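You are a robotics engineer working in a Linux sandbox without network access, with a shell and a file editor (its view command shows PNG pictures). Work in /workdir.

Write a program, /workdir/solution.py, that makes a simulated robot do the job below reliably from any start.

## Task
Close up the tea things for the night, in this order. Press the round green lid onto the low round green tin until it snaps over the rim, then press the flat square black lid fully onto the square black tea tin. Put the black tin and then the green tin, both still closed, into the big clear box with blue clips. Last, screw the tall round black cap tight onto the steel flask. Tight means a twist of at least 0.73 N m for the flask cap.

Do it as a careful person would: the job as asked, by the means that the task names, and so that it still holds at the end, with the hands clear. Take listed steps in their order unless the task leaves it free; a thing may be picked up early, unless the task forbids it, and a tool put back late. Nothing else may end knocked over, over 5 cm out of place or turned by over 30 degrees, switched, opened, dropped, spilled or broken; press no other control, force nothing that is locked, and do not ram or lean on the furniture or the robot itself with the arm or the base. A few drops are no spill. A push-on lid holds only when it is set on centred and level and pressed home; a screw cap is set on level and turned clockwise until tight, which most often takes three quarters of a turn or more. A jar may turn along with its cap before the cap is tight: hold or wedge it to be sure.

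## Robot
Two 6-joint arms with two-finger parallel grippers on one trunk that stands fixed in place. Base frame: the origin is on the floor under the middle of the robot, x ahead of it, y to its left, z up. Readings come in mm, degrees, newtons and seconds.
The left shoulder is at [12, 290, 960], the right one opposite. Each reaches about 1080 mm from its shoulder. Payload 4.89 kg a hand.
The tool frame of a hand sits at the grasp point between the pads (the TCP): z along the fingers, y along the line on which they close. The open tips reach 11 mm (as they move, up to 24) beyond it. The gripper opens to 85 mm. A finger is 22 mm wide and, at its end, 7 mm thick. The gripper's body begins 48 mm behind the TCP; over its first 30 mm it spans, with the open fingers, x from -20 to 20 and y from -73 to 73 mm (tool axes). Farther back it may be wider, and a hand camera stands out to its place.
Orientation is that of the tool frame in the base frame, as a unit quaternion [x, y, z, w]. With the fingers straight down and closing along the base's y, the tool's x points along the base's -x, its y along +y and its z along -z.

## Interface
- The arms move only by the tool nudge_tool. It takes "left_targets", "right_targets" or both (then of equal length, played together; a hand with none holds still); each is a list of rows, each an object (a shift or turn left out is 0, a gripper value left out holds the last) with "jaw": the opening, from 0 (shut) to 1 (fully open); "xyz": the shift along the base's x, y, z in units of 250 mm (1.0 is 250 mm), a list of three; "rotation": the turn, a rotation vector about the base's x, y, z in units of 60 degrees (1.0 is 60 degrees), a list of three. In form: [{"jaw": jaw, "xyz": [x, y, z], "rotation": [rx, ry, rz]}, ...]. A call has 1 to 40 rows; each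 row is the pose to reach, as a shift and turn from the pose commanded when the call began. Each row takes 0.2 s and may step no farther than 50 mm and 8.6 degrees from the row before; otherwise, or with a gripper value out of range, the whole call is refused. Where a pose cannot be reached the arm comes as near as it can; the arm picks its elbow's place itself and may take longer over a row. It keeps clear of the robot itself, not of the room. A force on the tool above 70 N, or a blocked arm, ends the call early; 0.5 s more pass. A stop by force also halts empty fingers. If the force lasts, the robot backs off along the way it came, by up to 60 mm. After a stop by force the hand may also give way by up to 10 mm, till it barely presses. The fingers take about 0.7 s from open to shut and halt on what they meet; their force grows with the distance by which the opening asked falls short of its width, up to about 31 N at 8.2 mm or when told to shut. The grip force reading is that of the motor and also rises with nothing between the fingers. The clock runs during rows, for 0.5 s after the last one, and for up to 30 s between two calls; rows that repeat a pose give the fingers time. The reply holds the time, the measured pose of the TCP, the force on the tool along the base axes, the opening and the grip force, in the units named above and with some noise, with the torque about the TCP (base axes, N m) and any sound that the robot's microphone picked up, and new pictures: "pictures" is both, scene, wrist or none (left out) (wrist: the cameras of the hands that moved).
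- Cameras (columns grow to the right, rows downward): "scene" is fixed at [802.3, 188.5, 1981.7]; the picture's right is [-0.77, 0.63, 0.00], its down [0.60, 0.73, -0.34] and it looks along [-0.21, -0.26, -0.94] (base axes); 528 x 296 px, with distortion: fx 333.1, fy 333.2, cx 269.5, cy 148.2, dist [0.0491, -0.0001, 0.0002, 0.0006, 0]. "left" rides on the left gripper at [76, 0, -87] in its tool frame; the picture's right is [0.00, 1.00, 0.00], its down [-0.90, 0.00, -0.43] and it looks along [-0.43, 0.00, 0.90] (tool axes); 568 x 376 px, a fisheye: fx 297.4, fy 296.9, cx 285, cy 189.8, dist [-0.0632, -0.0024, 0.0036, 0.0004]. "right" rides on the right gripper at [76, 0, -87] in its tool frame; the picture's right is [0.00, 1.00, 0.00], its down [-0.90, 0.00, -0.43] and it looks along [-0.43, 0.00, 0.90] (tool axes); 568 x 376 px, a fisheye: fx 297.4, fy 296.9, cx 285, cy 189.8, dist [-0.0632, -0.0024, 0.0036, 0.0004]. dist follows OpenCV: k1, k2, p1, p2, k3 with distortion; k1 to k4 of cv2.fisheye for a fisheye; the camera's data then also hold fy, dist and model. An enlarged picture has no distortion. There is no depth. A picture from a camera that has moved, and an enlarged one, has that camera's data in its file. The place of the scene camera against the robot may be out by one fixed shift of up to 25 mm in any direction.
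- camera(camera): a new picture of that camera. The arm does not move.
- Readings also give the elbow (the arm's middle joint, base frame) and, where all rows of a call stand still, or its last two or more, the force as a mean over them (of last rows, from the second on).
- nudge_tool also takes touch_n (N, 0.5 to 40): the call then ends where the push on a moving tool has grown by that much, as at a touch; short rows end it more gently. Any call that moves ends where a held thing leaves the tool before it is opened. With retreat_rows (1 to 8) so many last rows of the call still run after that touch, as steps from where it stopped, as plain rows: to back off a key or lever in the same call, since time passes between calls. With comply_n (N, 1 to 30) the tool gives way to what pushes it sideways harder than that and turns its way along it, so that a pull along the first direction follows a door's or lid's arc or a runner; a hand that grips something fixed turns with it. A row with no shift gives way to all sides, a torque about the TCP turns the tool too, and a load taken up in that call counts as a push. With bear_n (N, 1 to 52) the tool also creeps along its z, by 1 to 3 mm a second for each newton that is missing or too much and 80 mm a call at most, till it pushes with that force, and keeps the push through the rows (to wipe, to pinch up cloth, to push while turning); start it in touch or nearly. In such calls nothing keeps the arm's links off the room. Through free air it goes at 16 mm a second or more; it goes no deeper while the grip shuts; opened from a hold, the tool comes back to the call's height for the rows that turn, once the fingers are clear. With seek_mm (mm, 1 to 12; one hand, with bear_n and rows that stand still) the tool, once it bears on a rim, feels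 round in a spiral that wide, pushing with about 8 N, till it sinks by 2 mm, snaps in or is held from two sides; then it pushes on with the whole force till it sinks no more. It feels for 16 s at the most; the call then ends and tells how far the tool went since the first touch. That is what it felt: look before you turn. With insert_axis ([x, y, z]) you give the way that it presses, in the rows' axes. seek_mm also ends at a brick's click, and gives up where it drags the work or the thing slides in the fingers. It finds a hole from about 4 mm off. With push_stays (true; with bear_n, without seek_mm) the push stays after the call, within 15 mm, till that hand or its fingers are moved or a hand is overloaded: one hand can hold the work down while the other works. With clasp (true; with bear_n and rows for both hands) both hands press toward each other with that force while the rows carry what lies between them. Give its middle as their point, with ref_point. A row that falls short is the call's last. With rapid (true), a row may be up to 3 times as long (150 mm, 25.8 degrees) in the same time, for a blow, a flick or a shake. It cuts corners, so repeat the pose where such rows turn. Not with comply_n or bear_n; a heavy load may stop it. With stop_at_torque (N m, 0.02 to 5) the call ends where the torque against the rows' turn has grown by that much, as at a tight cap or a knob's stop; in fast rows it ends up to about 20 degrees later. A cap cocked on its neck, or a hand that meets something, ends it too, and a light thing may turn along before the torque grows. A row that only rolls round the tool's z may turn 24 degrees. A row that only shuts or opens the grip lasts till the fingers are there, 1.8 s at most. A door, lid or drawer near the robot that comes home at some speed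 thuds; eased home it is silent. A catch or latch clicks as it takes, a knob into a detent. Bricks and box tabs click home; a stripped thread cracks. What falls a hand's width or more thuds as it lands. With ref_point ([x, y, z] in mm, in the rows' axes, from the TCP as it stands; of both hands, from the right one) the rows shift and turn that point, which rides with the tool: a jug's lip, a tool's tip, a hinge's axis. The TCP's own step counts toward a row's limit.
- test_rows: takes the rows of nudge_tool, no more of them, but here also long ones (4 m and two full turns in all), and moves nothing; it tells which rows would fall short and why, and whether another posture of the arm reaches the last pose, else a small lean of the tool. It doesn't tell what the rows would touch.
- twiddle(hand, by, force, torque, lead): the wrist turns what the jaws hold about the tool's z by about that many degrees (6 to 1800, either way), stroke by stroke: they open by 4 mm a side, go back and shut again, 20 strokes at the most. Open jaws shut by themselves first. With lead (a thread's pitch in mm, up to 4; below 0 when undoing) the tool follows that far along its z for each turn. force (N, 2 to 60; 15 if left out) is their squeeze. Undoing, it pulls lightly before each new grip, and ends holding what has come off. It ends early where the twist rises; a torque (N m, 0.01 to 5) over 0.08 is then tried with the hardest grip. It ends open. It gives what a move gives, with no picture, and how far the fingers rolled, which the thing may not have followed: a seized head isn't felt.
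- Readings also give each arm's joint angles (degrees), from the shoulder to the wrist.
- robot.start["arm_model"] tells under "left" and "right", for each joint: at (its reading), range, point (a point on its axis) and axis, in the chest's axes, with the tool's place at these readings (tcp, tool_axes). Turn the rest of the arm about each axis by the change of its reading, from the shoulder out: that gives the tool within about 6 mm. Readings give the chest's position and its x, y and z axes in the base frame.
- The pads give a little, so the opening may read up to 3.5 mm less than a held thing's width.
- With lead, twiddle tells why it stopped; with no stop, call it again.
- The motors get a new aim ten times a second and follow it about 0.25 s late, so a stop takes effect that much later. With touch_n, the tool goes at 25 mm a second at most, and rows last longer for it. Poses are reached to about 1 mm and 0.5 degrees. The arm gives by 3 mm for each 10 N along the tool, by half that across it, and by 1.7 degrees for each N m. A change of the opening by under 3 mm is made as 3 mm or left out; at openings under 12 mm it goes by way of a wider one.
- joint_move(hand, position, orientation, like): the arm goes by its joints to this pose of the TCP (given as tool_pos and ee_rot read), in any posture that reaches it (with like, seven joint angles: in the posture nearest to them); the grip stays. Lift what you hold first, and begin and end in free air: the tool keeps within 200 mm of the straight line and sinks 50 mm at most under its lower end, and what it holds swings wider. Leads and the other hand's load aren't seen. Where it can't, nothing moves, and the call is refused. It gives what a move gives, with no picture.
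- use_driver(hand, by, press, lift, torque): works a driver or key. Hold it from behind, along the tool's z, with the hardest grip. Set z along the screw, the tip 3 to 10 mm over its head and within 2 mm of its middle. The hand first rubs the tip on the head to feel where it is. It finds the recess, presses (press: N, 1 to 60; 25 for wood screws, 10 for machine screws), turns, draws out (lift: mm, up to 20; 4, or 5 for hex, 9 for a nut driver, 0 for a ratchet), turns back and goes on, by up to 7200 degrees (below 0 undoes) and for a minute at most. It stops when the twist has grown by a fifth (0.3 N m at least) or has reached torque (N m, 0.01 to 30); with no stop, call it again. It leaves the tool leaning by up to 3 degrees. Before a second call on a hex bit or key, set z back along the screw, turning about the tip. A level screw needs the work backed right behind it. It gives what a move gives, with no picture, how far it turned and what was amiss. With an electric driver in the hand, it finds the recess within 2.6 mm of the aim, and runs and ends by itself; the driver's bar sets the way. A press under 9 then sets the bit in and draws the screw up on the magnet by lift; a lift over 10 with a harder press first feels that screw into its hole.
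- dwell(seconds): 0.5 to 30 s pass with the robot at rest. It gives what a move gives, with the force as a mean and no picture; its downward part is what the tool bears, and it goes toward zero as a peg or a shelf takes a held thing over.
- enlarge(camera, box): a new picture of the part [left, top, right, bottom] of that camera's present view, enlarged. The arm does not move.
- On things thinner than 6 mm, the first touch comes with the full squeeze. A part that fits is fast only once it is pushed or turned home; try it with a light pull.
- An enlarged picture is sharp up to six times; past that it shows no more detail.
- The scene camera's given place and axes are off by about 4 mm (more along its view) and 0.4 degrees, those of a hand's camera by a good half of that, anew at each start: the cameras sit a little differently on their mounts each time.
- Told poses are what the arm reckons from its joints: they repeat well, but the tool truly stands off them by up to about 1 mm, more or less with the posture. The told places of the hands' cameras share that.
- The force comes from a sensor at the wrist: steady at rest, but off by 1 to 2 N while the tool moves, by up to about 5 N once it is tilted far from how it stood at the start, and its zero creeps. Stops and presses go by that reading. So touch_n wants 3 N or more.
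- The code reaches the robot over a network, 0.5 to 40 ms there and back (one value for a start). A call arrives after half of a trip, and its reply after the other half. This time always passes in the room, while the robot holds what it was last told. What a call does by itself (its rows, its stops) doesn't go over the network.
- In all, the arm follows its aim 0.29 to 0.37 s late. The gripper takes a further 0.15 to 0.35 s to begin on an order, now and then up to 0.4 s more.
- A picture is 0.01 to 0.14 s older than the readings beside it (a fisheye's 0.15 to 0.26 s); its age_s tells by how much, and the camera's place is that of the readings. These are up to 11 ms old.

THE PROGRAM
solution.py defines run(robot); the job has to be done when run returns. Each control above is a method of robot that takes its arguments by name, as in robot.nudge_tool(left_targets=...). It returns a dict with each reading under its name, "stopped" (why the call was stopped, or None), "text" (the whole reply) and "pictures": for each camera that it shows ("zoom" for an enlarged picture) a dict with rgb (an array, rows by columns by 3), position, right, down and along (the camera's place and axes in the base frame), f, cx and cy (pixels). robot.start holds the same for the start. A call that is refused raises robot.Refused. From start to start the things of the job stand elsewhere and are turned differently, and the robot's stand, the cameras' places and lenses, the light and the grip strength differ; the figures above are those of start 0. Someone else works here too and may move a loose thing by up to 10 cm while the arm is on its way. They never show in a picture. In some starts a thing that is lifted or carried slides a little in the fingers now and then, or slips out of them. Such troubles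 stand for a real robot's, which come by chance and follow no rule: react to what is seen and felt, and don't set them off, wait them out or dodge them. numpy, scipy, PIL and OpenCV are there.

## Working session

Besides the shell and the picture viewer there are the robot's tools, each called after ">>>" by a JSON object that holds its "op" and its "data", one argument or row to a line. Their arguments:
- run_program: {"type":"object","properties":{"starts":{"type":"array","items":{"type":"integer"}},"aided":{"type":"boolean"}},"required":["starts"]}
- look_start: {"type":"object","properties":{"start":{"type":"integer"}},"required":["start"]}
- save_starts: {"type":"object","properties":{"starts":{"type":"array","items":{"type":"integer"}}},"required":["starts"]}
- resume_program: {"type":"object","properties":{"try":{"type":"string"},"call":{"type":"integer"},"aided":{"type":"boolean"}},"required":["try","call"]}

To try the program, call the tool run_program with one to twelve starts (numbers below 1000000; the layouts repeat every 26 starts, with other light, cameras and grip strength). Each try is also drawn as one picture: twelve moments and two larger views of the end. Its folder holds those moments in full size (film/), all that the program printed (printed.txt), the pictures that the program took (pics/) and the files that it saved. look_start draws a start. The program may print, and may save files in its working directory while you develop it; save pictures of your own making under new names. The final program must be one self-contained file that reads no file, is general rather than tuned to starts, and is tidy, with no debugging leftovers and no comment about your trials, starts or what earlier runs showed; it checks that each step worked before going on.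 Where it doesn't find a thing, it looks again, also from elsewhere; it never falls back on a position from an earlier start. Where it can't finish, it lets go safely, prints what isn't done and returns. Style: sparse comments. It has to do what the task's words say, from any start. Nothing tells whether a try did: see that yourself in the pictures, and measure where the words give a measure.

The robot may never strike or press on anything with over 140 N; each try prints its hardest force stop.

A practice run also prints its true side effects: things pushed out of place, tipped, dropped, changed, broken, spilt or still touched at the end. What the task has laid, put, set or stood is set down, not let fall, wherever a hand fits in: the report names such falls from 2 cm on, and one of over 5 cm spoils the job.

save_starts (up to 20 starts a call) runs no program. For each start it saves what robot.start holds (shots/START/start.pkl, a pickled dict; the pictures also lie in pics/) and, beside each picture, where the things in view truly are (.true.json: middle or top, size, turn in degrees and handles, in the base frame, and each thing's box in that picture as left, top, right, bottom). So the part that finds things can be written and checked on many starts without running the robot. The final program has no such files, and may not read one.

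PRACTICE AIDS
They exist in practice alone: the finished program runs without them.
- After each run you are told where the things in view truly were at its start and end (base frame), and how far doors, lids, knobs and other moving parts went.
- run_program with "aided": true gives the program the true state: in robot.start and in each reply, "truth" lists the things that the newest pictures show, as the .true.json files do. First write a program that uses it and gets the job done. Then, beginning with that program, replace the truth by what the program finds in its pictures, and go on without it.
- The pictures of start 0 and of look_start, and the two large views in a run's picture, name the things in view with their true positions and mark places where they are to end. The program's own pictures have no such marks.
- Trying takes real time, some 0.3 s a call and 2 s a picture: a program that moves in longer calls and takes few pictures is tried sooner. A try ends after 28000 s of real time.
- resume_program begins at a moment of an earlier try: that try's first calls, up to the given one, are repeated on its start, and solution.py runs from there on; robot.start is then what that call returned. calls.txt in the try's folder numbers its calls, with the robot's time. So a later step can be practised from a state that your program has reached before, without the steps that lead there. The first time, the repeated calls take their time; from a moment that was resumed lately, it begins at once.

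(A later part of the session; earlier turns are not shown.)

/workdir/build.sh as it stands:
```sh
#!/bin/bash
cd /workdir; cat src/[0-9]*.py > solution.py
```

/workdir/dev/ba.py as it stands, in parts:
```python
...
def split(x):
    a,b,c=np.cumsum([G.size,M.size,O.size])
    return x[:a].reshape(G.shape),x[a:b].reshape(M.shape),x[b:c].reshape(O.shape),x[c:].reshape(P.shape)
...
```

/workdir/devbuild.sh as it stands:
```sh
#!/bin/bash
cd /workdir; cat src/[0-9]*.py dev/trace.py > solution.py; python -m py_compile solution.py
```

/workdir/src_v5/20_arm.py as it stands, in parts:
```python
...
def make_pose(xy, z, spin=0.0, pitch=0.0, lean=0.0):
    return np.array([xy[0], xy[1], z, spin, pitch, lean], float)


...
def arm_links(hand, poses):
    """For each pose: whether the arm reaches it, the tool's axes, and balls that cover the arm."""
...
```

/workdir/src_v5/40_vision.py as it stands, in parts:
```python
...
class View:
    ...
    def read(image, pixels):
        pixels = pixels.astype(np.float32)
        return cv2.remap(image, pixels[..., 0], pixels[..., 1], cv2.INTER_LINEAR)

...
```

```bash
cd /workdir && cat src/50_plans.py
```

```text
# ---------------------------------------------------------------- plans

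PARKED = {hand: make_pose((np.array([300, 560, 0]) * mirror(hand))[:2], 1250) for hand in HANDS}
PITCHES = (0, 12, -12, 24, -24, 36, -36)
SIDE_RUN_UP, FLASK_GRIP = 90.0, 195.0
SHUT_TIP, TURN_RISE = 24.0, 65.0
Capping = namedtuple("Capping", "carrier holder flask_spot cap_spot")


def closed(thing):
    return replace(thing, kind="closed " + thing.kind)


def seat(vessel, cover):
    """A vessel's cover as it sits when it is home."""
    return replace(vessel, kind=cover, foot=closed(vessel).top - KINDS[cover].body.height)


def yaws(thing):
    return np.arange(0, 360, 15.0) if thing.body.round else thing.yaw + np.arange(0, 360, thing.body.period)


def grips(thing, pitch):
    """The poses that hold a thing from above."""
    slant = math.radians(pitch)
    z = thing.top - KINDS[thing.kind].depth + 11 * (math.cos(slant) + abs(math.sin(slant)))
    return np.array([make_pose(thing.xy, z, spin, pitch) for spin in yaws(thing)])


def presses(thing, pitch):
    """The poses that put the shut fingertips on the middle of a thing's top."""
    poses = np.array([make_pose(thing.xy, thing.top, spin, pitch) for spin in range(0, 360, 15)])
    poses[:, :3] -= rotation(poses).apply([11 * np.sign(pitch), 0, SHUT_TIP])
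    return poses


def swings(cover, spin):
    """Where to grip a fallen cover and where to let go of it, in turns. A lid is swung about the pads
    until it stands on its edge and leans over; an upturned cap goes by way of its side."""
    if cover.kind in POSTURES:
        stages = ((23, -50), (34, 40), (37.5, -50), (20, 40))[0 if cover.kind == "cap" else 2:]
        poses = np.array([make_pose(cover.xy, BENCH + height, spin, pitch) for height, pitch in stages])
        poses[:, :3] -= rotation(poses).apply([0, 0, 8])
        return poses
    off_centre, pitch, height = (4, 54, 42) if cover.body.round else (20, 59, 54)
    xy = cover.xy + off_centre * turn2(spin)[:, 0]
    return np.array([make_pose(xy, grips(cover, -57)[0, 2], spin, -57), make_pose(xy, BENCH + height, spin, pitch)])


def side_grips(flask):
    return np.array([make_pose(flask.xy - 2 * turn2(spin)[:, 0], flask.foot + FLASK_GRIP, spin, 76)
                     for spin in np.arange(-90, 91, 7.5)])


def stroke_limits(hand, xy):
    """The highest and the lowest spin that the wrist can comfortably take here."""
    middle = middle_spin(hand, xy)
    return middle + 158, middle - 158


class Hold:
    """A thing in a hand: its axes and the middle of its rim, in tool axes."""

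    def __init__(self, name, thing, pose):
        self.name, self.origin = name, thing
        back = rotation(pose).inv()
        self.turn = back.as_matrix() @ turn3(thing.yaw)
        self.middle = back.apply(thing.rim_middle - pose[:3]) * [1, 0, 1]
        self.as_gripped = self.turn, self.middle

    def hull(self):
        return Thing(self.origin.kind, 0, 0, 0, -self.origin.rim.height).hull() @ self.turn.T + self.middle

    def thing(self, pose):
        """Where the thing is with the hand at this pose."""
        middle, axes = pose[:3] + rotation(pose).apply(self.middle), rotation(pose).as_matrix() @ self.turn
        yaw = math.degrees(math.atan2(axes[1, 0], axes[0, 0]))
        return self.origin.at(middle, yaw=yaw, foot=middle[2] - self.origin.rim.height)

    def placings(self, goal):
        """The poses that stand the thing level at the goal."""
        turns = [Rotation.from_matrix(turn3(yaw) @ self.turn.T) for yaw in yaws(goal)]
        return np.array([pose_of(goal.rim_middle - turn.apply(self.middle), turn) for turn in turns])


class World:
    """Where the things are believed to be, and how the arms can get at them."""

    def __init__(self):
        self.things, self.front, self.fence, self.work_area = {}, 0.0, None, None

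    def mark_out(self):
        """Bound the part of the bench that is known to be bare. Its edge may lie just before the nearest thing."""
        places = [thing.xy for thing in self.things.values()]
        self.front = min(x for x, _ in places)
        sides = ConvexHull(places + [(self.front - 1, y) for _, y in places]).equations - [0, 0, 30]
        self.work_area = np.r_[sides, [[-1, 0, self.front + 10]]]
        self.fence = ConvexHull(places + [(0, 700), (0, -700)]).equations

    def changed(self, name, thing):
        world = copy.copy(self)
        world.things = {**self.things, name: thing}
        return world

    def space(self, hand, other_pose=None, load=None, without=(), target=None, open_box=False):
        things = [OpenBox(**vars(thing)) if open_box and name == "box" else thing
                  for name, thing in self.things.items() if name not in without]
        return Space(hand, things, self.fence, PARKED[other(hand)] if other_pose is None else other_pose, load, target)

    def access(self, hand, poses, thing, without, other_pose=None, near=None):
        """The easiest of the poses at a thing, and the room that it leaves."""
        space = self.space(hand, other_pose, without=without, target=thing, open_box=True)
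        return space.easiest(poses, SIDE_RUN_UP if poses[0, 4] > 60 else self.run_up(thing) + 35, near)

    def run_up(self, thing):
        """How far a thing has to rise to be clear of what it stands in or on."""
        around = [t for t in self.things.values() if t.beside(thing.xy) < 0 and t.kind != thing.kind]
        return 15 + max([0] + [t.top - thing.foot for t in around])

    def carry(self, name, goal, onto=None):
        """The best (room, hand, pitch) for taking a thing to a goal in one grip."""
        thing, best, best_merit = self.things[name], (-np.inf, None, 0), -np.inf
        slant_cost = 1.5 if thing.body.height < 20 else 0.4  # slanted pads catch little of a flat lid
        for pitch in PITCHES:
            for hand in HANDS:
                room = self.access(hand, grips(thing, pitch), thing, [name])[0]
                if room >= LEAST_ROOM:
                    room = min(room, self.access(hand, grips(goal, pitch), goal, [name, onto])[0])
                stretch = max(np.linalg.norm(t.xy - shoulder(hand)) for t in (thing, goal))
                merit = room - slant_cost * abs(pitch) - 0.004 * stretch
                if room >= LEAST_ROOM and merit > best_merit:
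                    best, best_merit = (room, hand, pitch), merit
        return best

    def free_spots(self, name, margin):
        """Bare places on the bench among the things, the nearest first."""
        thing = self.things[name]
        grid = np.mgrid[300:1000:20, -400:600:20].reshape(2, -1).T.astype(float)
        free = (grid @ self.work_area[:, :2].T + self.work_area[:, 2]).max(1) < 0
        for neighbour in self.things.keys() - {name}:
            free &= self.things[neighbour].beside(grid) > thing.body.half_x + margin
        return [thing.at(xy, foot=BENCH) for xy in sorted(grid[free], key=lambda xy: np.linalg.norm(xy - thing.xy))]

    def elsewhere(self, name, serves):
        """The nearest place for a thing such that the world then `serves`, or None."""
        return next((spot for spot in self.free_spots(name, 50)[::3] if serves(self.changed(name, spot))), None)

    def in_reach(self, thing, without):
        return any(self.access(hand, grips(thing, pitch), thing, without)[0] >= FAIR_ROOM
                   for pitch in PITCHES for hand in HANDS)

    def flask_access(self, hand):
        flask = self.things["flask"]
        return self.access(hand, side_grips(flask), flask, ["flask"])

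    def grip_near(self, hand, flask, spin):
        """A side grip that is near a spin and leaves room."""
        def merit(pose):
            room = self.access(hand, pose[None], flask, ["flask"])[0]
            return room - ((pose[3] - spin) / 4) ** 2 - 1000 * (room < LEAST_ROOM)

        return max(side_grips(flask), key=merit)

    def relay(self, name, goal, onto=None):
        """A place to set a thing down on its way to a goal that no single grip serves."""
        best, best_merit = None, -np.inf
        detour = [(np.linalg.norm(spot.xy - self.things[name].xy) + np.linalg.norm(spot.xy - goal.xy), spot)
                  for spot in self.free_spots(name, 45)]
        for length, spot in sorted(detour, key=lambda pair: pair[0])[:180:2]:
            if AMPLE_ROOM - 0.05 * length < best_merit:
                break
            second, _, pitch = self.changed(name, spot).carry(name, goal, onto)
            if second >= LEAST_ROOM:
                first, _, first_pitch = self.carry(name, spot)
                merit = (first + second) / 2 - 0.4 * (abs(pitch) + abs(first_pitch)) - 0.05 * length
                if merit > best_merit:
                    best, best_merit = spot, merit
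        return best

    def turnover(self, name, hands=HANDS):
        """The best (room, hand, poses) of the `swings` for a fallen cover."""
        options = []
        for hand in hands:
            space = self.space(hand, without=[name])
            for spin in yaws(self.things[name]):
                poses = [unwound(hand, pose) for pose in swings(self.things[name], spin)]
                way = sampled([raised(pose, dz) for pose in poses for dz in (TURN_RISE, 0, TURN_RISE)])
                options.append((space.gaps(way).min(), hand, poses))
        return max(options, key=lambda option: option[0])

    def turning_room(self, holder):
        """The room for one hand to hold the flask while the other turns its cap, and the holder's grip."""
        flask, turner = self.things["flask"], other(holder)
        spins = np.linspace(*stroke_limits(turner, flask.xy), 12)
        turning = np.array([make_pose(flask.xy, flask.foot + z, spin) for z in (290, 372) for spin in spins])
        if not arm_links(turner, turning)[0].all():
            return -np.inf, None
        room, grip = self.flask_access(holder)
        return min(room, self.space(turner, grip, without=["flask"]).gaps(turning).min()), grip

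    def capping(self, carriers, holders=HANDS):
        """The best plan for capping the flask. Moving the flask far, passing it to the other hand and
        moving the cap aside all count against a plan."""
        flask, best, best_merit = self.things["flask"], None, -np.inf

        def cap_room(world):
            cap = world.things.get("cap")
            world = world.changed("flask", spot)
            return world.access(other(holder), grips(cap, 0), cap, ["cap"], grip)[0] if cap else AMPLE_ROOM

        for carrier, holder in sorted(product(carriers, holders), key=lambda pair: pair[0] != pair[1]):
            at_home = self.flask_access(carrier)[0]
            for spot in [flask] + self.free_spots("flask", 50) if at_home >= LEAST_ROOM else []:
                cost = 0.04 * np.linalg.norm(spot.xy - flask.xy) + 30 * (carrier != holder)
                if at_home - cost < best_merit:
                    break
                staged = self.changed("flask", spot)
                room, grip = staged.turning_room(holder)
                if room >= LEAST_ROOM and carrier != holder:
                    room = min(room, staged.flask_access(carrier)[0])
                if room < LEAST_ROOM:
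                    continue
                room, at_cap, aside = min(room, at_home), cap_room(self), None
                merit = min(room, at_cap) - cost if at_cap >= LEAST_ROOM else room - cost - 60
                if merit > best_merit and at_cap < LEAST_ROOM:
                    aside = self.elsewhere("cap", lambda world: cap_room(world) >= FAIR_ROOM)
                if merit > best_merit and (at_cap >= LEAST_ROOM or aside):
                    best, best_merit = Capping(carrier, holder, spot, aside), merit
        if best is None:
            raise Trouble("there is no place where both hands get at the flask")
        return best

    def viewpoint(self, space, name, near, scale=1.0, high=False, hold=None):
        """A pose near `near` from which the hand's camera has a clear view of a thing's rim. The thing
        shows `high` in the picture if that is asked for, or if what the hand holds fills the rest."""
        thing, high = self.things[name], high or hold is not None
        turns = np.array([[0, 0, 0, near[3] + spin, pitch, 0] for spin in range(-180, 180, 15)
                          for pitch in (*PITCHES, 48, -48)], float)
        ways = rotation(turns)
        tipped = 0 if hold is None else np.degrees(np.arccos(np.minimum(ways.apply(hold.turn[:, 2])[:, 2], 1)))
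        others = [t for n, t in self.things.items() if n != name and t.top > thing.top]
        best, best_cost = None, np.inf
        for farther in (1.0, 1.25, 1.6):
            if name == "box":
                depth, aside = math.sqrt(scale) * farther * (360 if high else 290), 0.2 if high else 0.33
            else:
                depth, aside = scale * farther * (187 if high else 165), 0.1 if high else 0.3
            sight = np.array([-aside * depth, 0, depth])
            poses = turns + np.c_[thing.rim_middle - ways.apply(LENS + sight), np.zeros((len(turns), 3))]
            poses = np.array([unwound(space.hand, pose) for pose in poses])
            rays = -ways.apply(sight)
            slant = np.degrees(np.arccos(rays[:, 2] / np.linalg.norm(sight)))
            gaps = space.gaps(poses, bench=True)
            cost = np.maximum(slant - 20, 0) + 2 * np.maximum(AMPLE_ROOM + 5 - gaps, 0) + 40 * (farther - 1)
            cost += 0.05 * leg_length(poses, near) + np.maximum(tipped - 13, 0)
            for neighbour in others:
                line = thing.rim_middle + rays[:, None] * np.array([0.1, 0.3, 0.5, 0.7])[:, None]
                cost += np.maximum(35 - neighbour.distance(line).min(1), 0)
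            cost[gaps < 10] = np.inf
            if cost.min() < best_cost:
                best, best_cost = poses[cost.argmin()], cost.min()
        if best is None:
            raise Trouble(f"there is no place from which to look at the {name}")
        return best

    def box_spot(self, name, floor):
        """Where a tin goes in the box, in the box's axes."""
        body, box = KINDS[name].body, self.things["box"]
        grid = np.mgrid[-120:121:4, -60:61:3].reshape(2, -1).T.astype(float)
        fits = BOX_INSIDE.distance(*np.moveaxis(grid[:, None] + body.outline(24)[0], -1, 0)).max(1) < -2
        for neighbour in self.things.keys() - {name, "box"}:
            fits &= self.things[neighbour].beside(box.xy + grid @ turn2(box.yaw).T) > body.half_x + 13
        places = sorted(grid[fits], key=lambda place: floor.cost(place, body))
        for least in (FAIR_ROOM, LEAST_ROOM):
            for place in places[:500]:
                goal = self.in_box(name, place)
                if any(self.access(hand, grips(goal, 0), goal, [name])[0] >= least for hand in HANDS):
                    return place
        raise Trouble(f"there is no room in the box for the {name}")

    def boxed(self, thing):
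        """Whether a thing is within the box's walls."""
        return "box" in self.things and BOX_INSIDE.distance(*self.things["box"].local(thing.xy)) < -15

    def in_box(self, name, offset):
        box = self.things["box"]
        return Thing("closed " + name, *(box.xy + turn2(box.yaw) @ offset), box.yaw, BOX_FLOOR)
```

```bash
cd /workdir && ./devbuild.sh && cat dev/trace.py | head -80
```

```text
# ---- development trace (not part of the final program)
import pickle as _pickle, time as _time
_LOG, _DEPTH = [], [0]
_NAMES = {'green tin': 'matcha tin', 'black tin': 'tea tin', 'flask': 'steel flask', 'green lid': 'matcha tin lid', 'black lid': 'lid', 'cap': 'flask cap', 'box': 'clip box'}
def _fmt(a):
    if isinstance(a, Thing): return f'{a.kind}({a.x:.1f},{a.y:.1f},y{a.yaw:.1f},f{a.foot:.1f})'
    if isinstance(a, np.ndarray): return str(np.round(a, 1).tolist()) if a.size < 10 else '[..]'
    if isinstance(a, (float, np.floating)): return f'{a:.2f}'
    if isinstance(a, (tuple, list)): return '(' + ','.join(_fmt(x) for x in a) + ')' if len(a) < 9 else '[..]'
    if isinstance(a, dict): return '{' + ', '.join(_fmt(v) for v in a.values()) + '}'
    if isinstance(a, (View, Hold, Floor)): return type(a).__name__
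    return 'f' if callable(a) else str(a)
_STATE = {'t': 0.0, 'n': 0}
def _say(text): print(f"{_STATE['t']:6.1f} #{_STATE['n']:<4d}" + '  ' * _DEPTH[0] + text)
def _trace(cls, name, enter=True, result=True):
    raw = cls.__dict__[name]; f = raw.__func__ if isinstance(raw, staticmethod) else raw
    def g(*a, **k):
        args = ' '.join(_fmt(x) for x in a[0 if isinstance(raw, staticmethod) else 1:])
        if enter: _say(f'{name} {args}')
        _DEPTH[0] += enter
        try: r = f(*a, **k)
        finally: _DEPTH[0] -= enter
        if result and (r is not None or not enter): _say(f'{name} {"" if enter else args} -> {_fmt(r)}')
        return r
    setattr(cls, name, staticmethod(g) if isinstance(raw, staticmethod) else g)
for _n in list(Job.__dict__):
    if not _n.startswith('_') and _n not in ('perform', 'back_off', 'let_go'): _trace(Job, _n)
for _n in ('survey', 'calibrate', 'study_box'): _trace(Rig, _n)
for _n in ('identify', 'recognise'): _trace(Rig, _n, enter=False)
_trace(Body, 'weight', enter=False)
for _n in ('box_spot', 'capping', 'relay'): _trace(World, _n, enter=False)
_fit = fit_outline
def fit_outline(views, kind, place, start, *a, **k):
    p, q = _fit(views, kind, place, start, *a, **k)
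    if kind != 'box' and (q > 0.5 or start[0] == 0 or start[0] > 100): _say(f'. fit {kind} {np.round(p, 2).tolist()} q{q:.2f}')
    return p, q
_refine = refine
def refine(views, thing, *a, **k):
    t, q = _refine(views, thing, *a, **k)
    if t.kind == 'box': _say(f'. fit {_fmt(t)} q{q:.2f}')
    return t, q
_call = Body.call
def _traced_call(self, name, **args):
    r = _call(self, name, **args)
    _STATE['n'] += 1; _STATE['t'] = r.get('t', _STATE['t'])
    hand = 'left' if 'left_targets' in args else 'right'
    if name == 'camera':
        h = args['camera']; p = r['pictures'][h]
        job = _STATE['job']
        _LOG.append(dict(n=_STATE['n'], hand=h, pic={**p, 'rgb': None}, png=cv2.imencode('.png', p['rgb'])[1], pose=self.pose(h), width=self.width(h), mount=job.mounts.get(h),
                         things={k: vars(v) for k, v in job.things.items()}, truth=r.get('truth'),
                         hold=None if h not in job.holds else dict(name=job.holds[h].name, origin=vars(job.holds[h].origin), turn=job.holds[h].turn, middle=job.holds[h].middle)))
        tr = [f"{k}{t['centre']}y{t['yaw']}t{t['tilt']}" for k, v in _NAMES.items() for t in r.get('truth') or [] if t['name'] == v and np.hypot(*(np.array(t['centre'][:2]) - self.pose(h)[:2])) < 130]
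        _say(f'. pic{len(_LOG) - 1} {h} at {_fmt(self.pose(h))} ' + ' '.join(tr))
    elif name == 'nudge_tool' and (r['stopped'] or r.get('heard') or any(k in args for k in ('touch_n', 'bear_n')) or 'jaw' in args[hand + '_targets'][0] or _STATE.get('all')):
        _say(f". {hand} {_fmt(self.pose(hand))} w{r[hand + '_grip_width']} g{r[hand + '_finger_force']} F{r[hand + '_ft_force']} Mz{r[hand + '_moment'][2]} {r.get('heard') or ''} {(r['stopped'] or '').split(';')[0][10:]}")
    return r
Body.call = _traced_call
_check = Rig.check_hold
def _traced_check(hold, pose, view):
    before = hold.middle.copy(); _check(hold, pose, view)
    if np.linalg.norm(hold.middle - before) > 2.5: _say(f'SLID {hold.name} {_fmt(hold.middle - before)} tilt {np.degrees(np.arccos(min(1, hold.turn[:, 2] @ hold.as_gripped[0][:, 2]))):.1f}')
Rig.check_hold = staticmethod(_traced_check)
_rec = Rig.recognise
def _traced_rec(self, view, name, *a):
    r = _rec(self, view, name, *a)
    if r is not None and np.linalg.norm(r.xy - self.things[name].xy) > 15: _say(f'MOVED {name} {np.linalg.norm(r.xy - self.things[name].xy):.0f}')
    return r
Rig.recognise = _traced_rec
_init = Job.__init__
def _traced_init(self, robot):
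    _init(self, robot); _STATE['job'] = self
Job.__init__ = _traced_init
_tighten = Job.tighten
def _traced_tighten(self, *a):
    _STATE['all'] = True
    try: return _tighten(self, *a)
    finally: _STATE['all'] = False
```

>>> {"op": "run_program", "data": {
  "starts": [162,168,169]
}}

```text
start 162: the program ran to its end; ended at 631 s after 327 calls; force stops 0; side effects: none; picture: runs/044_start162/film.png
truly, at the start (base frame, mm): matcha tin middle [504.0, 119.0, 872.0], turned -180.0 degrees; tea tin middle [770.0, 270.0, 906.0], turned 170.0 degrees; clip box middle [796.0, -300.0, 900.0], turned -90.0 degrees; steel flask middle [898.0, 214.0, 990.0], turned 10.0 degrees
truly, at the end (base frame, mm): matcha tin middle [804.0, -324.0, 883.0], turned -120.0 degrees; tea tin middle [713.0, -253.0, 910.0], turned 90.0 degrees; clip box middle [796.0, -300.0, 900.0], turned -90.0 degrees; steel flask middle [900.0, 213.0, 990.0], turned 8.0 degrees
truly, parts that move: left box clip turns from 0 (shut) to 198 (open) degrees: 196.7 at the start, 196.7 to 196.7 on the way, 196.7 at the end; right box clip turns from 0 (shut) to 198 (open) degrees: 196.7 at the start, 196.7 to 196.7 on the way, 196.7 at the end; middle bench drawer slides from 0 (shut) to 340 (open) mm: 0 at the start, 0 to 0 on the way, 0 at the end; left bench drawer slides from 0 (shut) to 340 (open) mm: 0 at the start, 0 to 0 on the way, 0 at the end
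[134s #65] Trouble: the left arm was stopped in row 6 (left hand): the held thing left the tool; the commanded pose is now the measured one.
[632s #327] Done.
[632s #327] cpu 31s pictures 53

start 168: the program ran to its end; ended at 532 s after 269 calls; force stops 0; side effects: none; picture: runs/044_start168/film.png
truly, at the start (base frame, mm): matcha tin middle [491.0, 392.0, 872.0], turned 97.0 degrees; tea tin middle [861.0, 323.0, 906.0], turned 145.0 degrees; clip box middle [746.0, -200.0, 900.0], turned -90.0 degrees; steel flask middle [710.0, 145.0, 990.0], turned -98.0 degrees
truly, at the end (base frame, mm): matcha tin middle [756.0, -223.0, 883.0], turned 82.0 degrees; tea tin middle [660.0, -155.0, 910.0], turned 90.0 degrees; clip box middle [746.0, -200.0, 900.0], turned -90.0 degrees; steel flask middle [713.0, 144.0, 990.0], turned -92.0 degrees
truly, parts that move: right box clip turns from 0 (shut) to 198 (open) degrees: 196.7 at the start, 196.7 to 196.7 on the way, 196.7 at the end; left box clip turns from 0 (shut) to 198 (open) degrees: 196.7 at the start, 196.7 to 196.7 on the way, 196.7 at the end; middle bench drawer slides from 0 (shut) to 340 (open) mm: 0 at the start, 0 to 0 on the way, 0 at the end; left bench drawer slides from 0 (shut) to 340 (open) mm: 0 at the start, 0 to 0 on the way, 0 at the end
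[532s #269] Done.
[532s #269] cpu 24s pictures 43

start 169: the program ran to its end; ended at 508 s after 243 calls; force stops 0; side effects: none; picture: runs/044_start169/film.png
truly, at the start (base frame, mm): matcha tin middle [494.0, 424.0, 872.0], turned -113.0 degrees; tea tin middle [811.0, 297.0, 906.0], turned -73.0 degrees; clip box middle [746.0, -250.0, 900.0], turned -90.0 degrees; steel flask middle [743.0, 185.0, 990.0], turned 64.0 degrees; matcha tin lid middle [550.0, 60.0, 856.0], turned -90.0 degrees
truly, at the end (base frame, mm): matcha tin middle [758.0, -277.0, 883.0], turned 82.0 degrees; tea tin middle [662.0, -204.0, 910.0], turned 0.0 degrees; clip box middle [746.0, -250.0, 900.0], turned -90.0 degrees; steel flask middle [749.0, 183.0, 990.0], turned 67.0 degrees
truly, parts that move: left box clip turns from 0 (shut) to 198 (open) degrees: 196.7 at the start, 196.7 to 196.7 on the way, 196.7 at the end; right box clip turns from 0 (shut) to 198 (open) degrees: 196.7 at the start, 196.7 to 196.7 on the way, 196.7 at the end; middle bench drawer slides from 0 (shut) to 340 (open) mm: 0 at the start, 0 to 0 on the way, 0 at the end; left bench drawer slides from 0 (shut) to 340 (open) mm: 0 at the start, 0 to 0 on the way, 0 at the end
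[508s #243] Done.
[508s #243] cpu 24s pictures 39
```

```bash
cd /workdir && ./build.sh && md5sum solution.py && for d in runs/0[0-4]*; do if grep -q "left the tool" $d/printed.txt $d/trace.txt 2>/dev/null; then echo "== $d: $(tail -2 $d/printed.txt | tr '\n' ' ' | cut -c1-140)"; [ -f $d/trace.txt ] && grep -B6 -m1 "left the tool" $d/trace.txt | grep -E "lift|left the tool|set_on|hover|carry" | sed 's/  */ /g' | cut -c1-170; fi; done 2>/dev/null | tail -80
```

```text
d891b96aff16e8cfc87336b59c290c5a  solution.py
== runs/010_start0:     raise Trouble(f"the {hand} arm was {reply['stopped']}") <run_path>.Trouble: the left arm was stopped in row 4 (left hand): the held thin
== runs/019_start0: [274s #147] Not done: closing the black tin, putting the black tin into the box, putting the green tin into the box, screwing the cap onto t
 122.2 #57 lift left black lid 30
 124.3 #58 lift -> True
 124.3 #58 set_on left black tin 5 [650.0, 270.0, 895.5, -0.5, 12.0, 0.4]
 126.1 #59 . left [653.4, 267.3, 986.8, -1.3, 12.2, 0.1] w40.8 g2.2 F[-0.3, 0.0, -0.8] Mz-0.03 row 6 (left hand): the held thing left the tool
== runs/021_start62: [613s #293] Done. [613s #293] cpu 43s pictures 46 
 80.9 #32 lift left green lid 30
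 83.0 #33 lift -> True
 83.0 #33 set_on left green tin 5 [398.4, 10.6, 895.2, -29.9, 12.2, -0.1]
 85.0 #34 . left [407.2, 25.1, 985.9, -27.7, 12.2, -0.4] w34.3 g1.9 F[-0.2, 0.0, -0.1] Mz0.02 thud row 7 (left hand): the held thing left the tool
== runs/025_start1: [717s #337] Done. [717s #337] cpu 32s pictures 52 
 93.0 #37 . left [504.5, 9.5, 919.6, -0.1, 3.7, -0.1] w48.6 g2.4 F[-0.4, -0.3, 0.1] Mz-0.02 row 25 (left hand): the held thing left the tool
== runs/031_start114: [626s #315] Done. [626s #315] cpu 36s pictures 47 
 84.4 #35 lift left green lid 30
 86.4 #36 lift -> True
 86.4 #36 set_on left green tin 5 [400.8, 8.8, 893.2, -29.9, -0.0, 0.1]
 88.5 #37 . left [411.2, 23.6, 983.9, -31.6, 0.6, 0.0] w26.3 g1.5 F[-0.3, -0.1, -0.2] Mz0.0 thud row 7 (left hand): the held thing left the tool
== runs/031_start123: [821s #411] Not done: screwing the cap onto the flask, putting the flask back. [821s #411] cpu 47s pictures 79 
 405.2 #193 lift right cap 30
 407.3 #194 lift -> True
 407.3 #194 set_on right flask 8 [660.0, 20.0, 0.0, 183.9, 0.0, 0.0]
 411.1 #195 . right [601.6, -26.6, 1188.7, 164.3, 0.2, 0.3] w4.4 g2.0 F[0.3, -0.5, -0.5] Mz0.0 thud, thud row 15 (right hand): the held thing left the tool
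== runs/033_start127: [849s #401] Not done: screwing the cap onto the flask. [849s #401] cpu 46s pictures 69 
 481.6 #238 lift right cap 30
 483.8 #239 lift -> True
 483.8 #239 set_on right flask 8 [600.0, 60.0, 0.0, 188.9, 0.0, 0.0]
 486.9 #240 . right [700.5, -21.4, 1107.5, 180.1, -0.2, 0.1] w0.0 g21.3 F[-0.5, 0.6, -0.4] Mz-0.02 thud row 9 (right hand): the held thing left the tool
== runs/041_start140: [794s #379] Done. [794s #379] cpu 45s pictures 55 
 465.6 #222 lift right cap 30
 467.7 #223 lift -> True
 467.7 #223 set_on right flask 8 [600.0, 80.0, 0.0, 190.3, 0.0, 0.0]
 470.1 #224 . right [550.1, -71.9, 1094.6, 149.9, 0.1, -0.2] w15.1 g2.6 F[-0.5, -0.3, -0.2] Mz-0.02 row 8 (right hand): the held thing left the tool
== runs/041_start146: [654s #320] Done. [654s #320] cpu 32s pictures 47 
 78.7 #32 lift left green lid 30
 80.8 #33 lift -> True
 80.8 #33 set_on left green tin 5 [600.6, 10.2, 893.0, -30.0, 0.0, 0.0]
 82.6 #34 . left [710.0, 43.6, 948.6, -30.3, 5.9, 0.1] w28.3 g1.9 F[0.3, -0.3, 0.5] Mz-0.01 row 6 (left hand): the held thing left the tool
== runs/043_start162: Trouble: the cap is nowhere to be seen. Not done: screwing the cap onto the flask. 
== runs/043_start168: Trouble: the left arm was stopped in row 9 (left hand): the held thing left the tool; the commanded pose is now the measured one. Done. 
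== runs/044_start162: [632s #327] Done. [632s #327] cpu 31s pictures 53 
 130.5 #63 lift left black lid 30
 132.6 #64 lift -> True
 132.6 #64 set_on left black tin 5 [649.6, 319.0, 893.9, -0.2, 0.1, 0.2]
 134.2 #65 . left [651.1, 319.8, 983.2, 0.7, -0.2, 0.1] w47.6 g1.8 F[-0.2, -0.2, -0.6] Mz-0.02 row 6 (left hand): the held thing left the tool
```

```bash
cd /workdir && python - <<'E'
import glob, json, re
from PIL import Image, ImageDraw
fs = sorted(glob.glob('runs/043_start169/pics/*_*.png'))
print([f.split('/')[-1][:-4] for f in fs])
print(open('runs/043_start169/calls.txt').read()[-200:])
sel = fs[17:41]
W,H=378,250
im = Image.new('RGB',(W*5,H*5))
for i,f in enumerate(sel):
    p=Image.open(f).resize((W,H)); ImageDraw.Draw(p).text((5,5),f.split('/')[-1],fill=(255,255,0)); im.paste(p,(W*(i%5),H*(i//5)))
im.save('pics/b169.png')
E
```

```text
['000_left', '000_right', '000_scene', '005_right', '008_right', '012_right', '018_left', '020_left', '024_left', '028_left', '031_left', '033_left', '036_left', '038_left', '050_left', '052_left', '061_left', '071_left', '079_left', '081_left', '091_left', '103_right', '105_right', '107_right', '110_right', '112_right', '115_right', '118_left', '127_left', '138_right', '140_right', '144_right', '149_left', '151_left', '154_left', '158_left', '169_left', '181_right', '188_right', '190_right', '202_right', '205_right', '208_right', '216_right', '218_right', '225_right', '228_right', '231_left', '233_left', '269_right', '279_right', '281_right']
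8 592.1 s nudge_tool
279 593.2 s dwell
280 596.0 s nudge_tool
281 597.8 s nudge_tool
282 599.3 s nudge_tool
283 601.1 s nudge_tool
284 602.8 s nudge_tool
285 605.3 s nudge_tool
286 609.9 s nudge_tool
```

View /workdir/pics/b169.png

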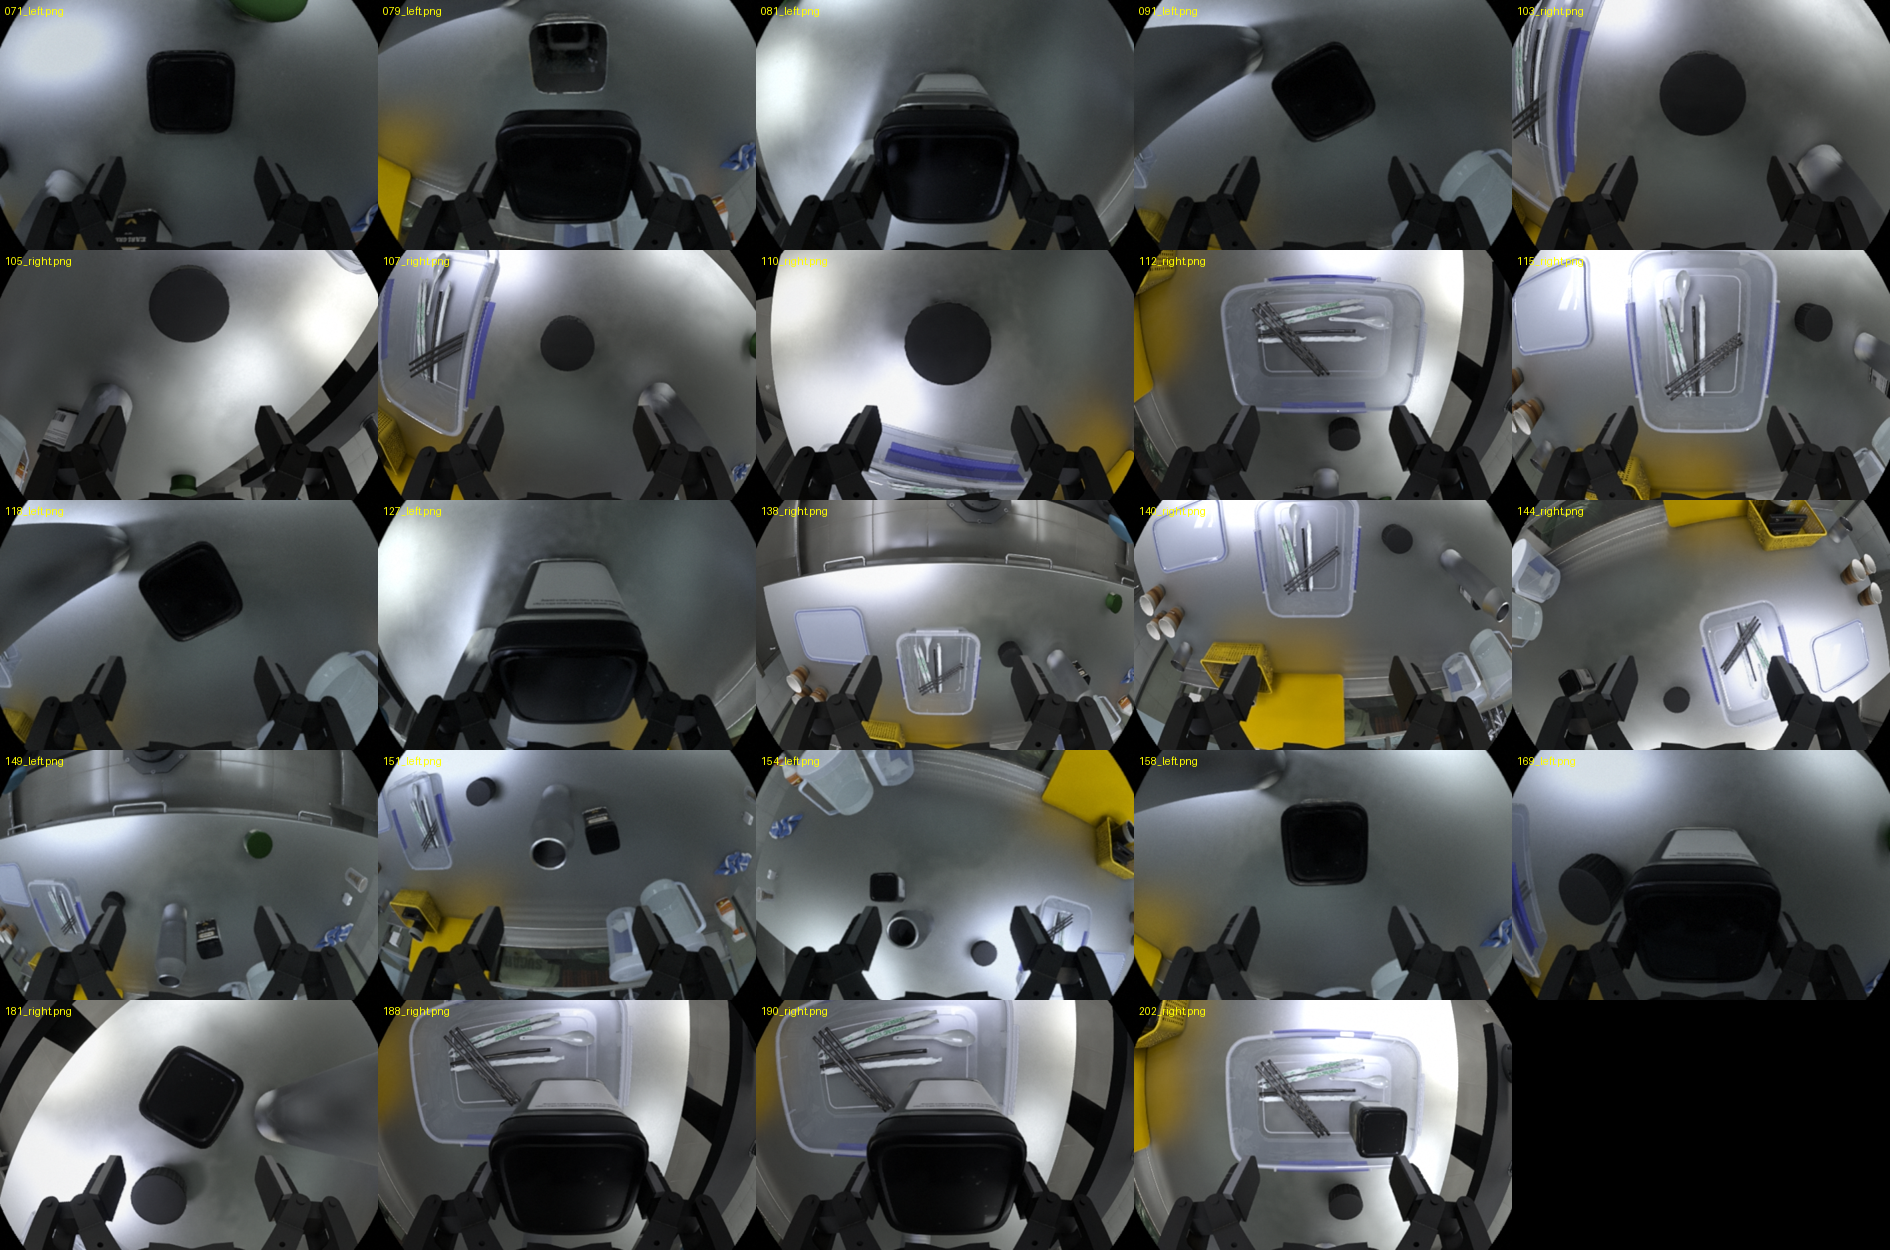

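```bash
cd /workdir && cat > solution.py <<'E'
def run(robot):
    print(robot.start["text"][:1500])
E
```

```text
(no output)
```

>>> {"op": "resume_program", "data": {
  "try": "043_start162",
  "call": 231
}}

```text
start 162: the program ran to its end; ended at 454 s after 0 calls; force stops 0; side effects: flask/cap on the floor; flask was pushed out of place; flask is still touched; picture: runs/045_start162/film.png
truly, at the start (base frame, mm): matcha tin middle [504.0, 119.0, 872.0], turned -180.0 degrees; tea tin middle [770.0, 270.0, 906.0], turned 170.0 degrees; clip box middle [796.0, -300.0, 900.0], turned -90.0 degrees; steel flask middle [898.0, 214.0, 990.0], turned 10.0 degrees
truly, at the end (base frame, mm): matcha tin middle [807.0, -325.0, 883.0], turned -120.0 degrees; tea tin middle [715.0, -253.0, 910.0], turned 90.0 degrees; clip box middle [796.0, -300.0, 900.0], turned -90.0 degrees; steel flask middle [661.0, 21.0, 990.0], turned -5.0 degrees; flask cap middle [641.0, 164.0, 889.0], turned -11.0 degrees; lid middle [715.0, -253.0, 962.0], turned -180.0 degrees; left box clip middle [800.0, -187.0, 922.0], turned to 196.7 degrees (shut 0.0, open 198.0); middle bench drawer middle [611.0, 15.0, 724.0], slid to 0.0 (shut 0.0, open 340.0); matcha tin lid middle [807.0, -325.0, 902.0], turned -29.0 degrees; paper-wrapped straw middle [822.0, -299.0, 857.0], turned 0.0 degrees; black straw middle [847.0, -302.0, 864.0], turned -52.0 degrees; black straw middle [869.0, -293.0, 864.0], turned -50.0 degrees; black straw middle [860.0, -300.0, 864.0], turned -51.0 degrees; black straw middle [833.0, -313.0, 857.0], turned 2.0 degrees; china spoon middle [728.0, -336.0, 859.0], turned 178.0 degrees; paper-wrapped straw middle [825.0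, -343.0, 857.0], turned 11.0 degrees
truly, parts that move: left box clip turns from 0 (shut) to 198 (open) degrees: 196.7 at the start, 196.7 to 196.7 on the way, 196.7 at the end; right box clip turns from 0 (shut) to 198 (open) degrees: 196.7 at the start, 196.7 to 196.7 on the way, 196.7 at the end; middle bench drawer slides from 0 (shut) to 340 (open) mm: 0 at the start, 0 to 0 on the way, 0 at the end; left bench drawer slides from 0 (shut) to 340 (open) mm: 0 at the start, 0 to 0 on the way, 0 at the end
t: 454.5
left_tool_pos: [658.0, 21.1, 1045.5]
left_ee_rot: [0.156, 0.772, -0.117, 0.605]
left_ft_force: [1.6, 0.3, 1.9]
left_moment: [0.09, 0.2, -0.26]
left_grip_width: 76.0
left_finger_force: 42.5
left_joint angles: [23.3, 31.0, 0.0, 113.2, 220.2, 91.0, -0.2]
left_elbow: [258.0, 327.2, 1324.0]
right_tool_pos: [750.4, -70.4, 1159.2]
right_ee_rot: [1.0, 0.002, -0.002, -0.003]
right_ft_force: [-0.9, -0.7, 0.2]
right_moment: [0.11, -0.1, -0.02]
right_grip_width: 21.1
right_finger_force: 1.7
right_joint angles: [16.8, 43.8, 0.0, 26.1, 69.8, 89.7, -163.4]
right_elbow: [339.9, -328.0, 1267.0]
right joints allow a turn about the tool's z of: [330.0, -10.0]
chest position: [-0.1, -0.0, 959.8]
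chest axes: [[1.0, 0.0, 0.0001], [0.0, 1.0, 0.0], [-0.0001, 0.0, 1.0]]
heard: thud
stopped in row 11 (right hand): the held thing left the tool; the commanded pose is now the measured one
```

>>> {"op": "resume_program", "data": {
  "try": "043_start162",
  "call": 235
}}

```text
start 162: the program ran to its end; ended at 464 s after 0 calls; force stops 0; side effects: flask was pushed out of place; flask/cap was dropped, not set down; picture: runs/046_start162/film.png
truly, at the start (base frame, mm): matcha tin middle [504.0, 119.0, 872.0], turned -180.0 degrees; tea tin middle [770.0, 270.0, 906.0], turned 170.0 degrees; clip box middle [796.0, -300.0, 900.0], turned -90.0 degrees; steel flask middle [898.0, 214.0, 990.0], turned 10.0 degrees
truly, at the end (base frame, mm): matcha tin middle [807.0, -325.0, 883.0], turned -120.0 degrees; tea tin middle [715.0, -253.0, 910.0], turned 90.0 degrees; clip box middle [796.0, -300.0, 900.0], turned -90.0 degrees; steel flask middle [661.0, 21.0, 990.0], turned -5.0 degrees; middle bench drawer middle [611.0, 15.0, 724.0], slid to 0.0 (shut 0.0, open 340.0); lid middle [715.0, -253.0, 962.0], turned -180.0 degrees; left box clip middle [800.0, -187.0, 922.0], turned to 196.7 degrees (shut 0.0, open 198.0)
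truly, parts that move: left box clip turns from 0 (shut) to 198 (open) degrees: 196.7 at the start, 196.7 to 196.7 on the way, 196.7 at the end; middle bench drawer slides from 0 (shut) to 340 (open) mm: 0 at the start, 0 to 0 on the way, 0 at the end
t: 464.3
left_tool_pos: [576.3, 58.1, 1044.6]
left_ee_rot: [0.153, 0.771, -0.12, 0.607]
left_ft_force: [1.8, 1.0, 1.4]
left_mean force: [1.79, 0.83, 1.53]
left_moment: [0.0, 0.22, -0.33]
left_grip_width: 85.3
left_finger_force: 0.0
left_joint angles: [23.0, 23.8, 0.0, 127.8, 227.9, 90.6, 0.1]
left_elbow: [215.1, 347.0, 1349.0]
right_tool_pos: [603.3, 19.8, 1278.9]
right_ee_rot: [1.0, 0.002, -0.001, -0.003]
right_ft_force: [0.3, -0.1, 0.0]
right_mean force: [-0.42, -0.44, 0.47]
right_moment: [0.03, 0.06, -0.01]
right_grip_width: 85.3
right_finger_force: 0.0
right_joint angles: [27.8, 39.4, 0.0, 14.3, 53.7, 89.7, -152.4]
right_elbow: [295.2, -288.3, 1289.1]
right joints allow a turn about the tool's z of: [320.0, -20.0]
chest position: [-0.0, -0.0, 959.8]
chest axes: [[1.0, 0.0, 0.0], [0.0, 1.0, 0.0], [0.0, 0.0, 1.0]]
```

```bash
cd /workdir && ./build.sh && md5sum solution.py
```

```text
d891b96aff16e8cfc87336b59c290c5a  solution.py
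```

```bash
cd /workdir && md5sum solution.py && python - <<'E'
import numpy as np, solution as s
for dz in (0,10,20,30,40,50):
    p=s.make_pose((750.4,-70.4),1159.2+dz,180.)
    print(dz, s.arm_links('right',p[None])[0])
E
cat runs/031_start123/printed.txt runs/033_start127/printed.txt runs/041_start140/printed.txt | cut -c1-160 | head -20
```

```text
d891b96aff16e8cfc87336b59c290c5a  solution.py
0 [ True]
10 [ True]
20 [ True]
30 [False]
40 [False]
50 [False]
[411s #195] Trouble: the right arm was stopped in row 15 (right hand): the held thing left the tool; the commanded pose is now the measured one.
[590s #292] Trouble: the cap does not go onto the flask.
[779s #396] Trouble: the cap does not go onto the flask.
[821s #411] Not done: screwing the cap onto the flask, putting the flask back.
[821s #411] cpu 47s pictures 79
[487s #240] Trouble: the right arm was stopped in row 9 (right hand): the held thing left the tool; the commanded pose is now the measured one.
[593s #281] Trouble: the cap is nowhere to be seen.
[690s #317] Trouble: the cap is nowhere to be seen.
[849s #401] Not done: screwing the cap onto the flask.
[849s #401] cpu 46s pictures 69
[470s #224] Trouble: the right arm was stopped in row 8 (right hand): the held thing left the tool; the commanded pose is now the measured one.
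[794s #379] Done.
[794s #379] cpu 45s pictures 55
```

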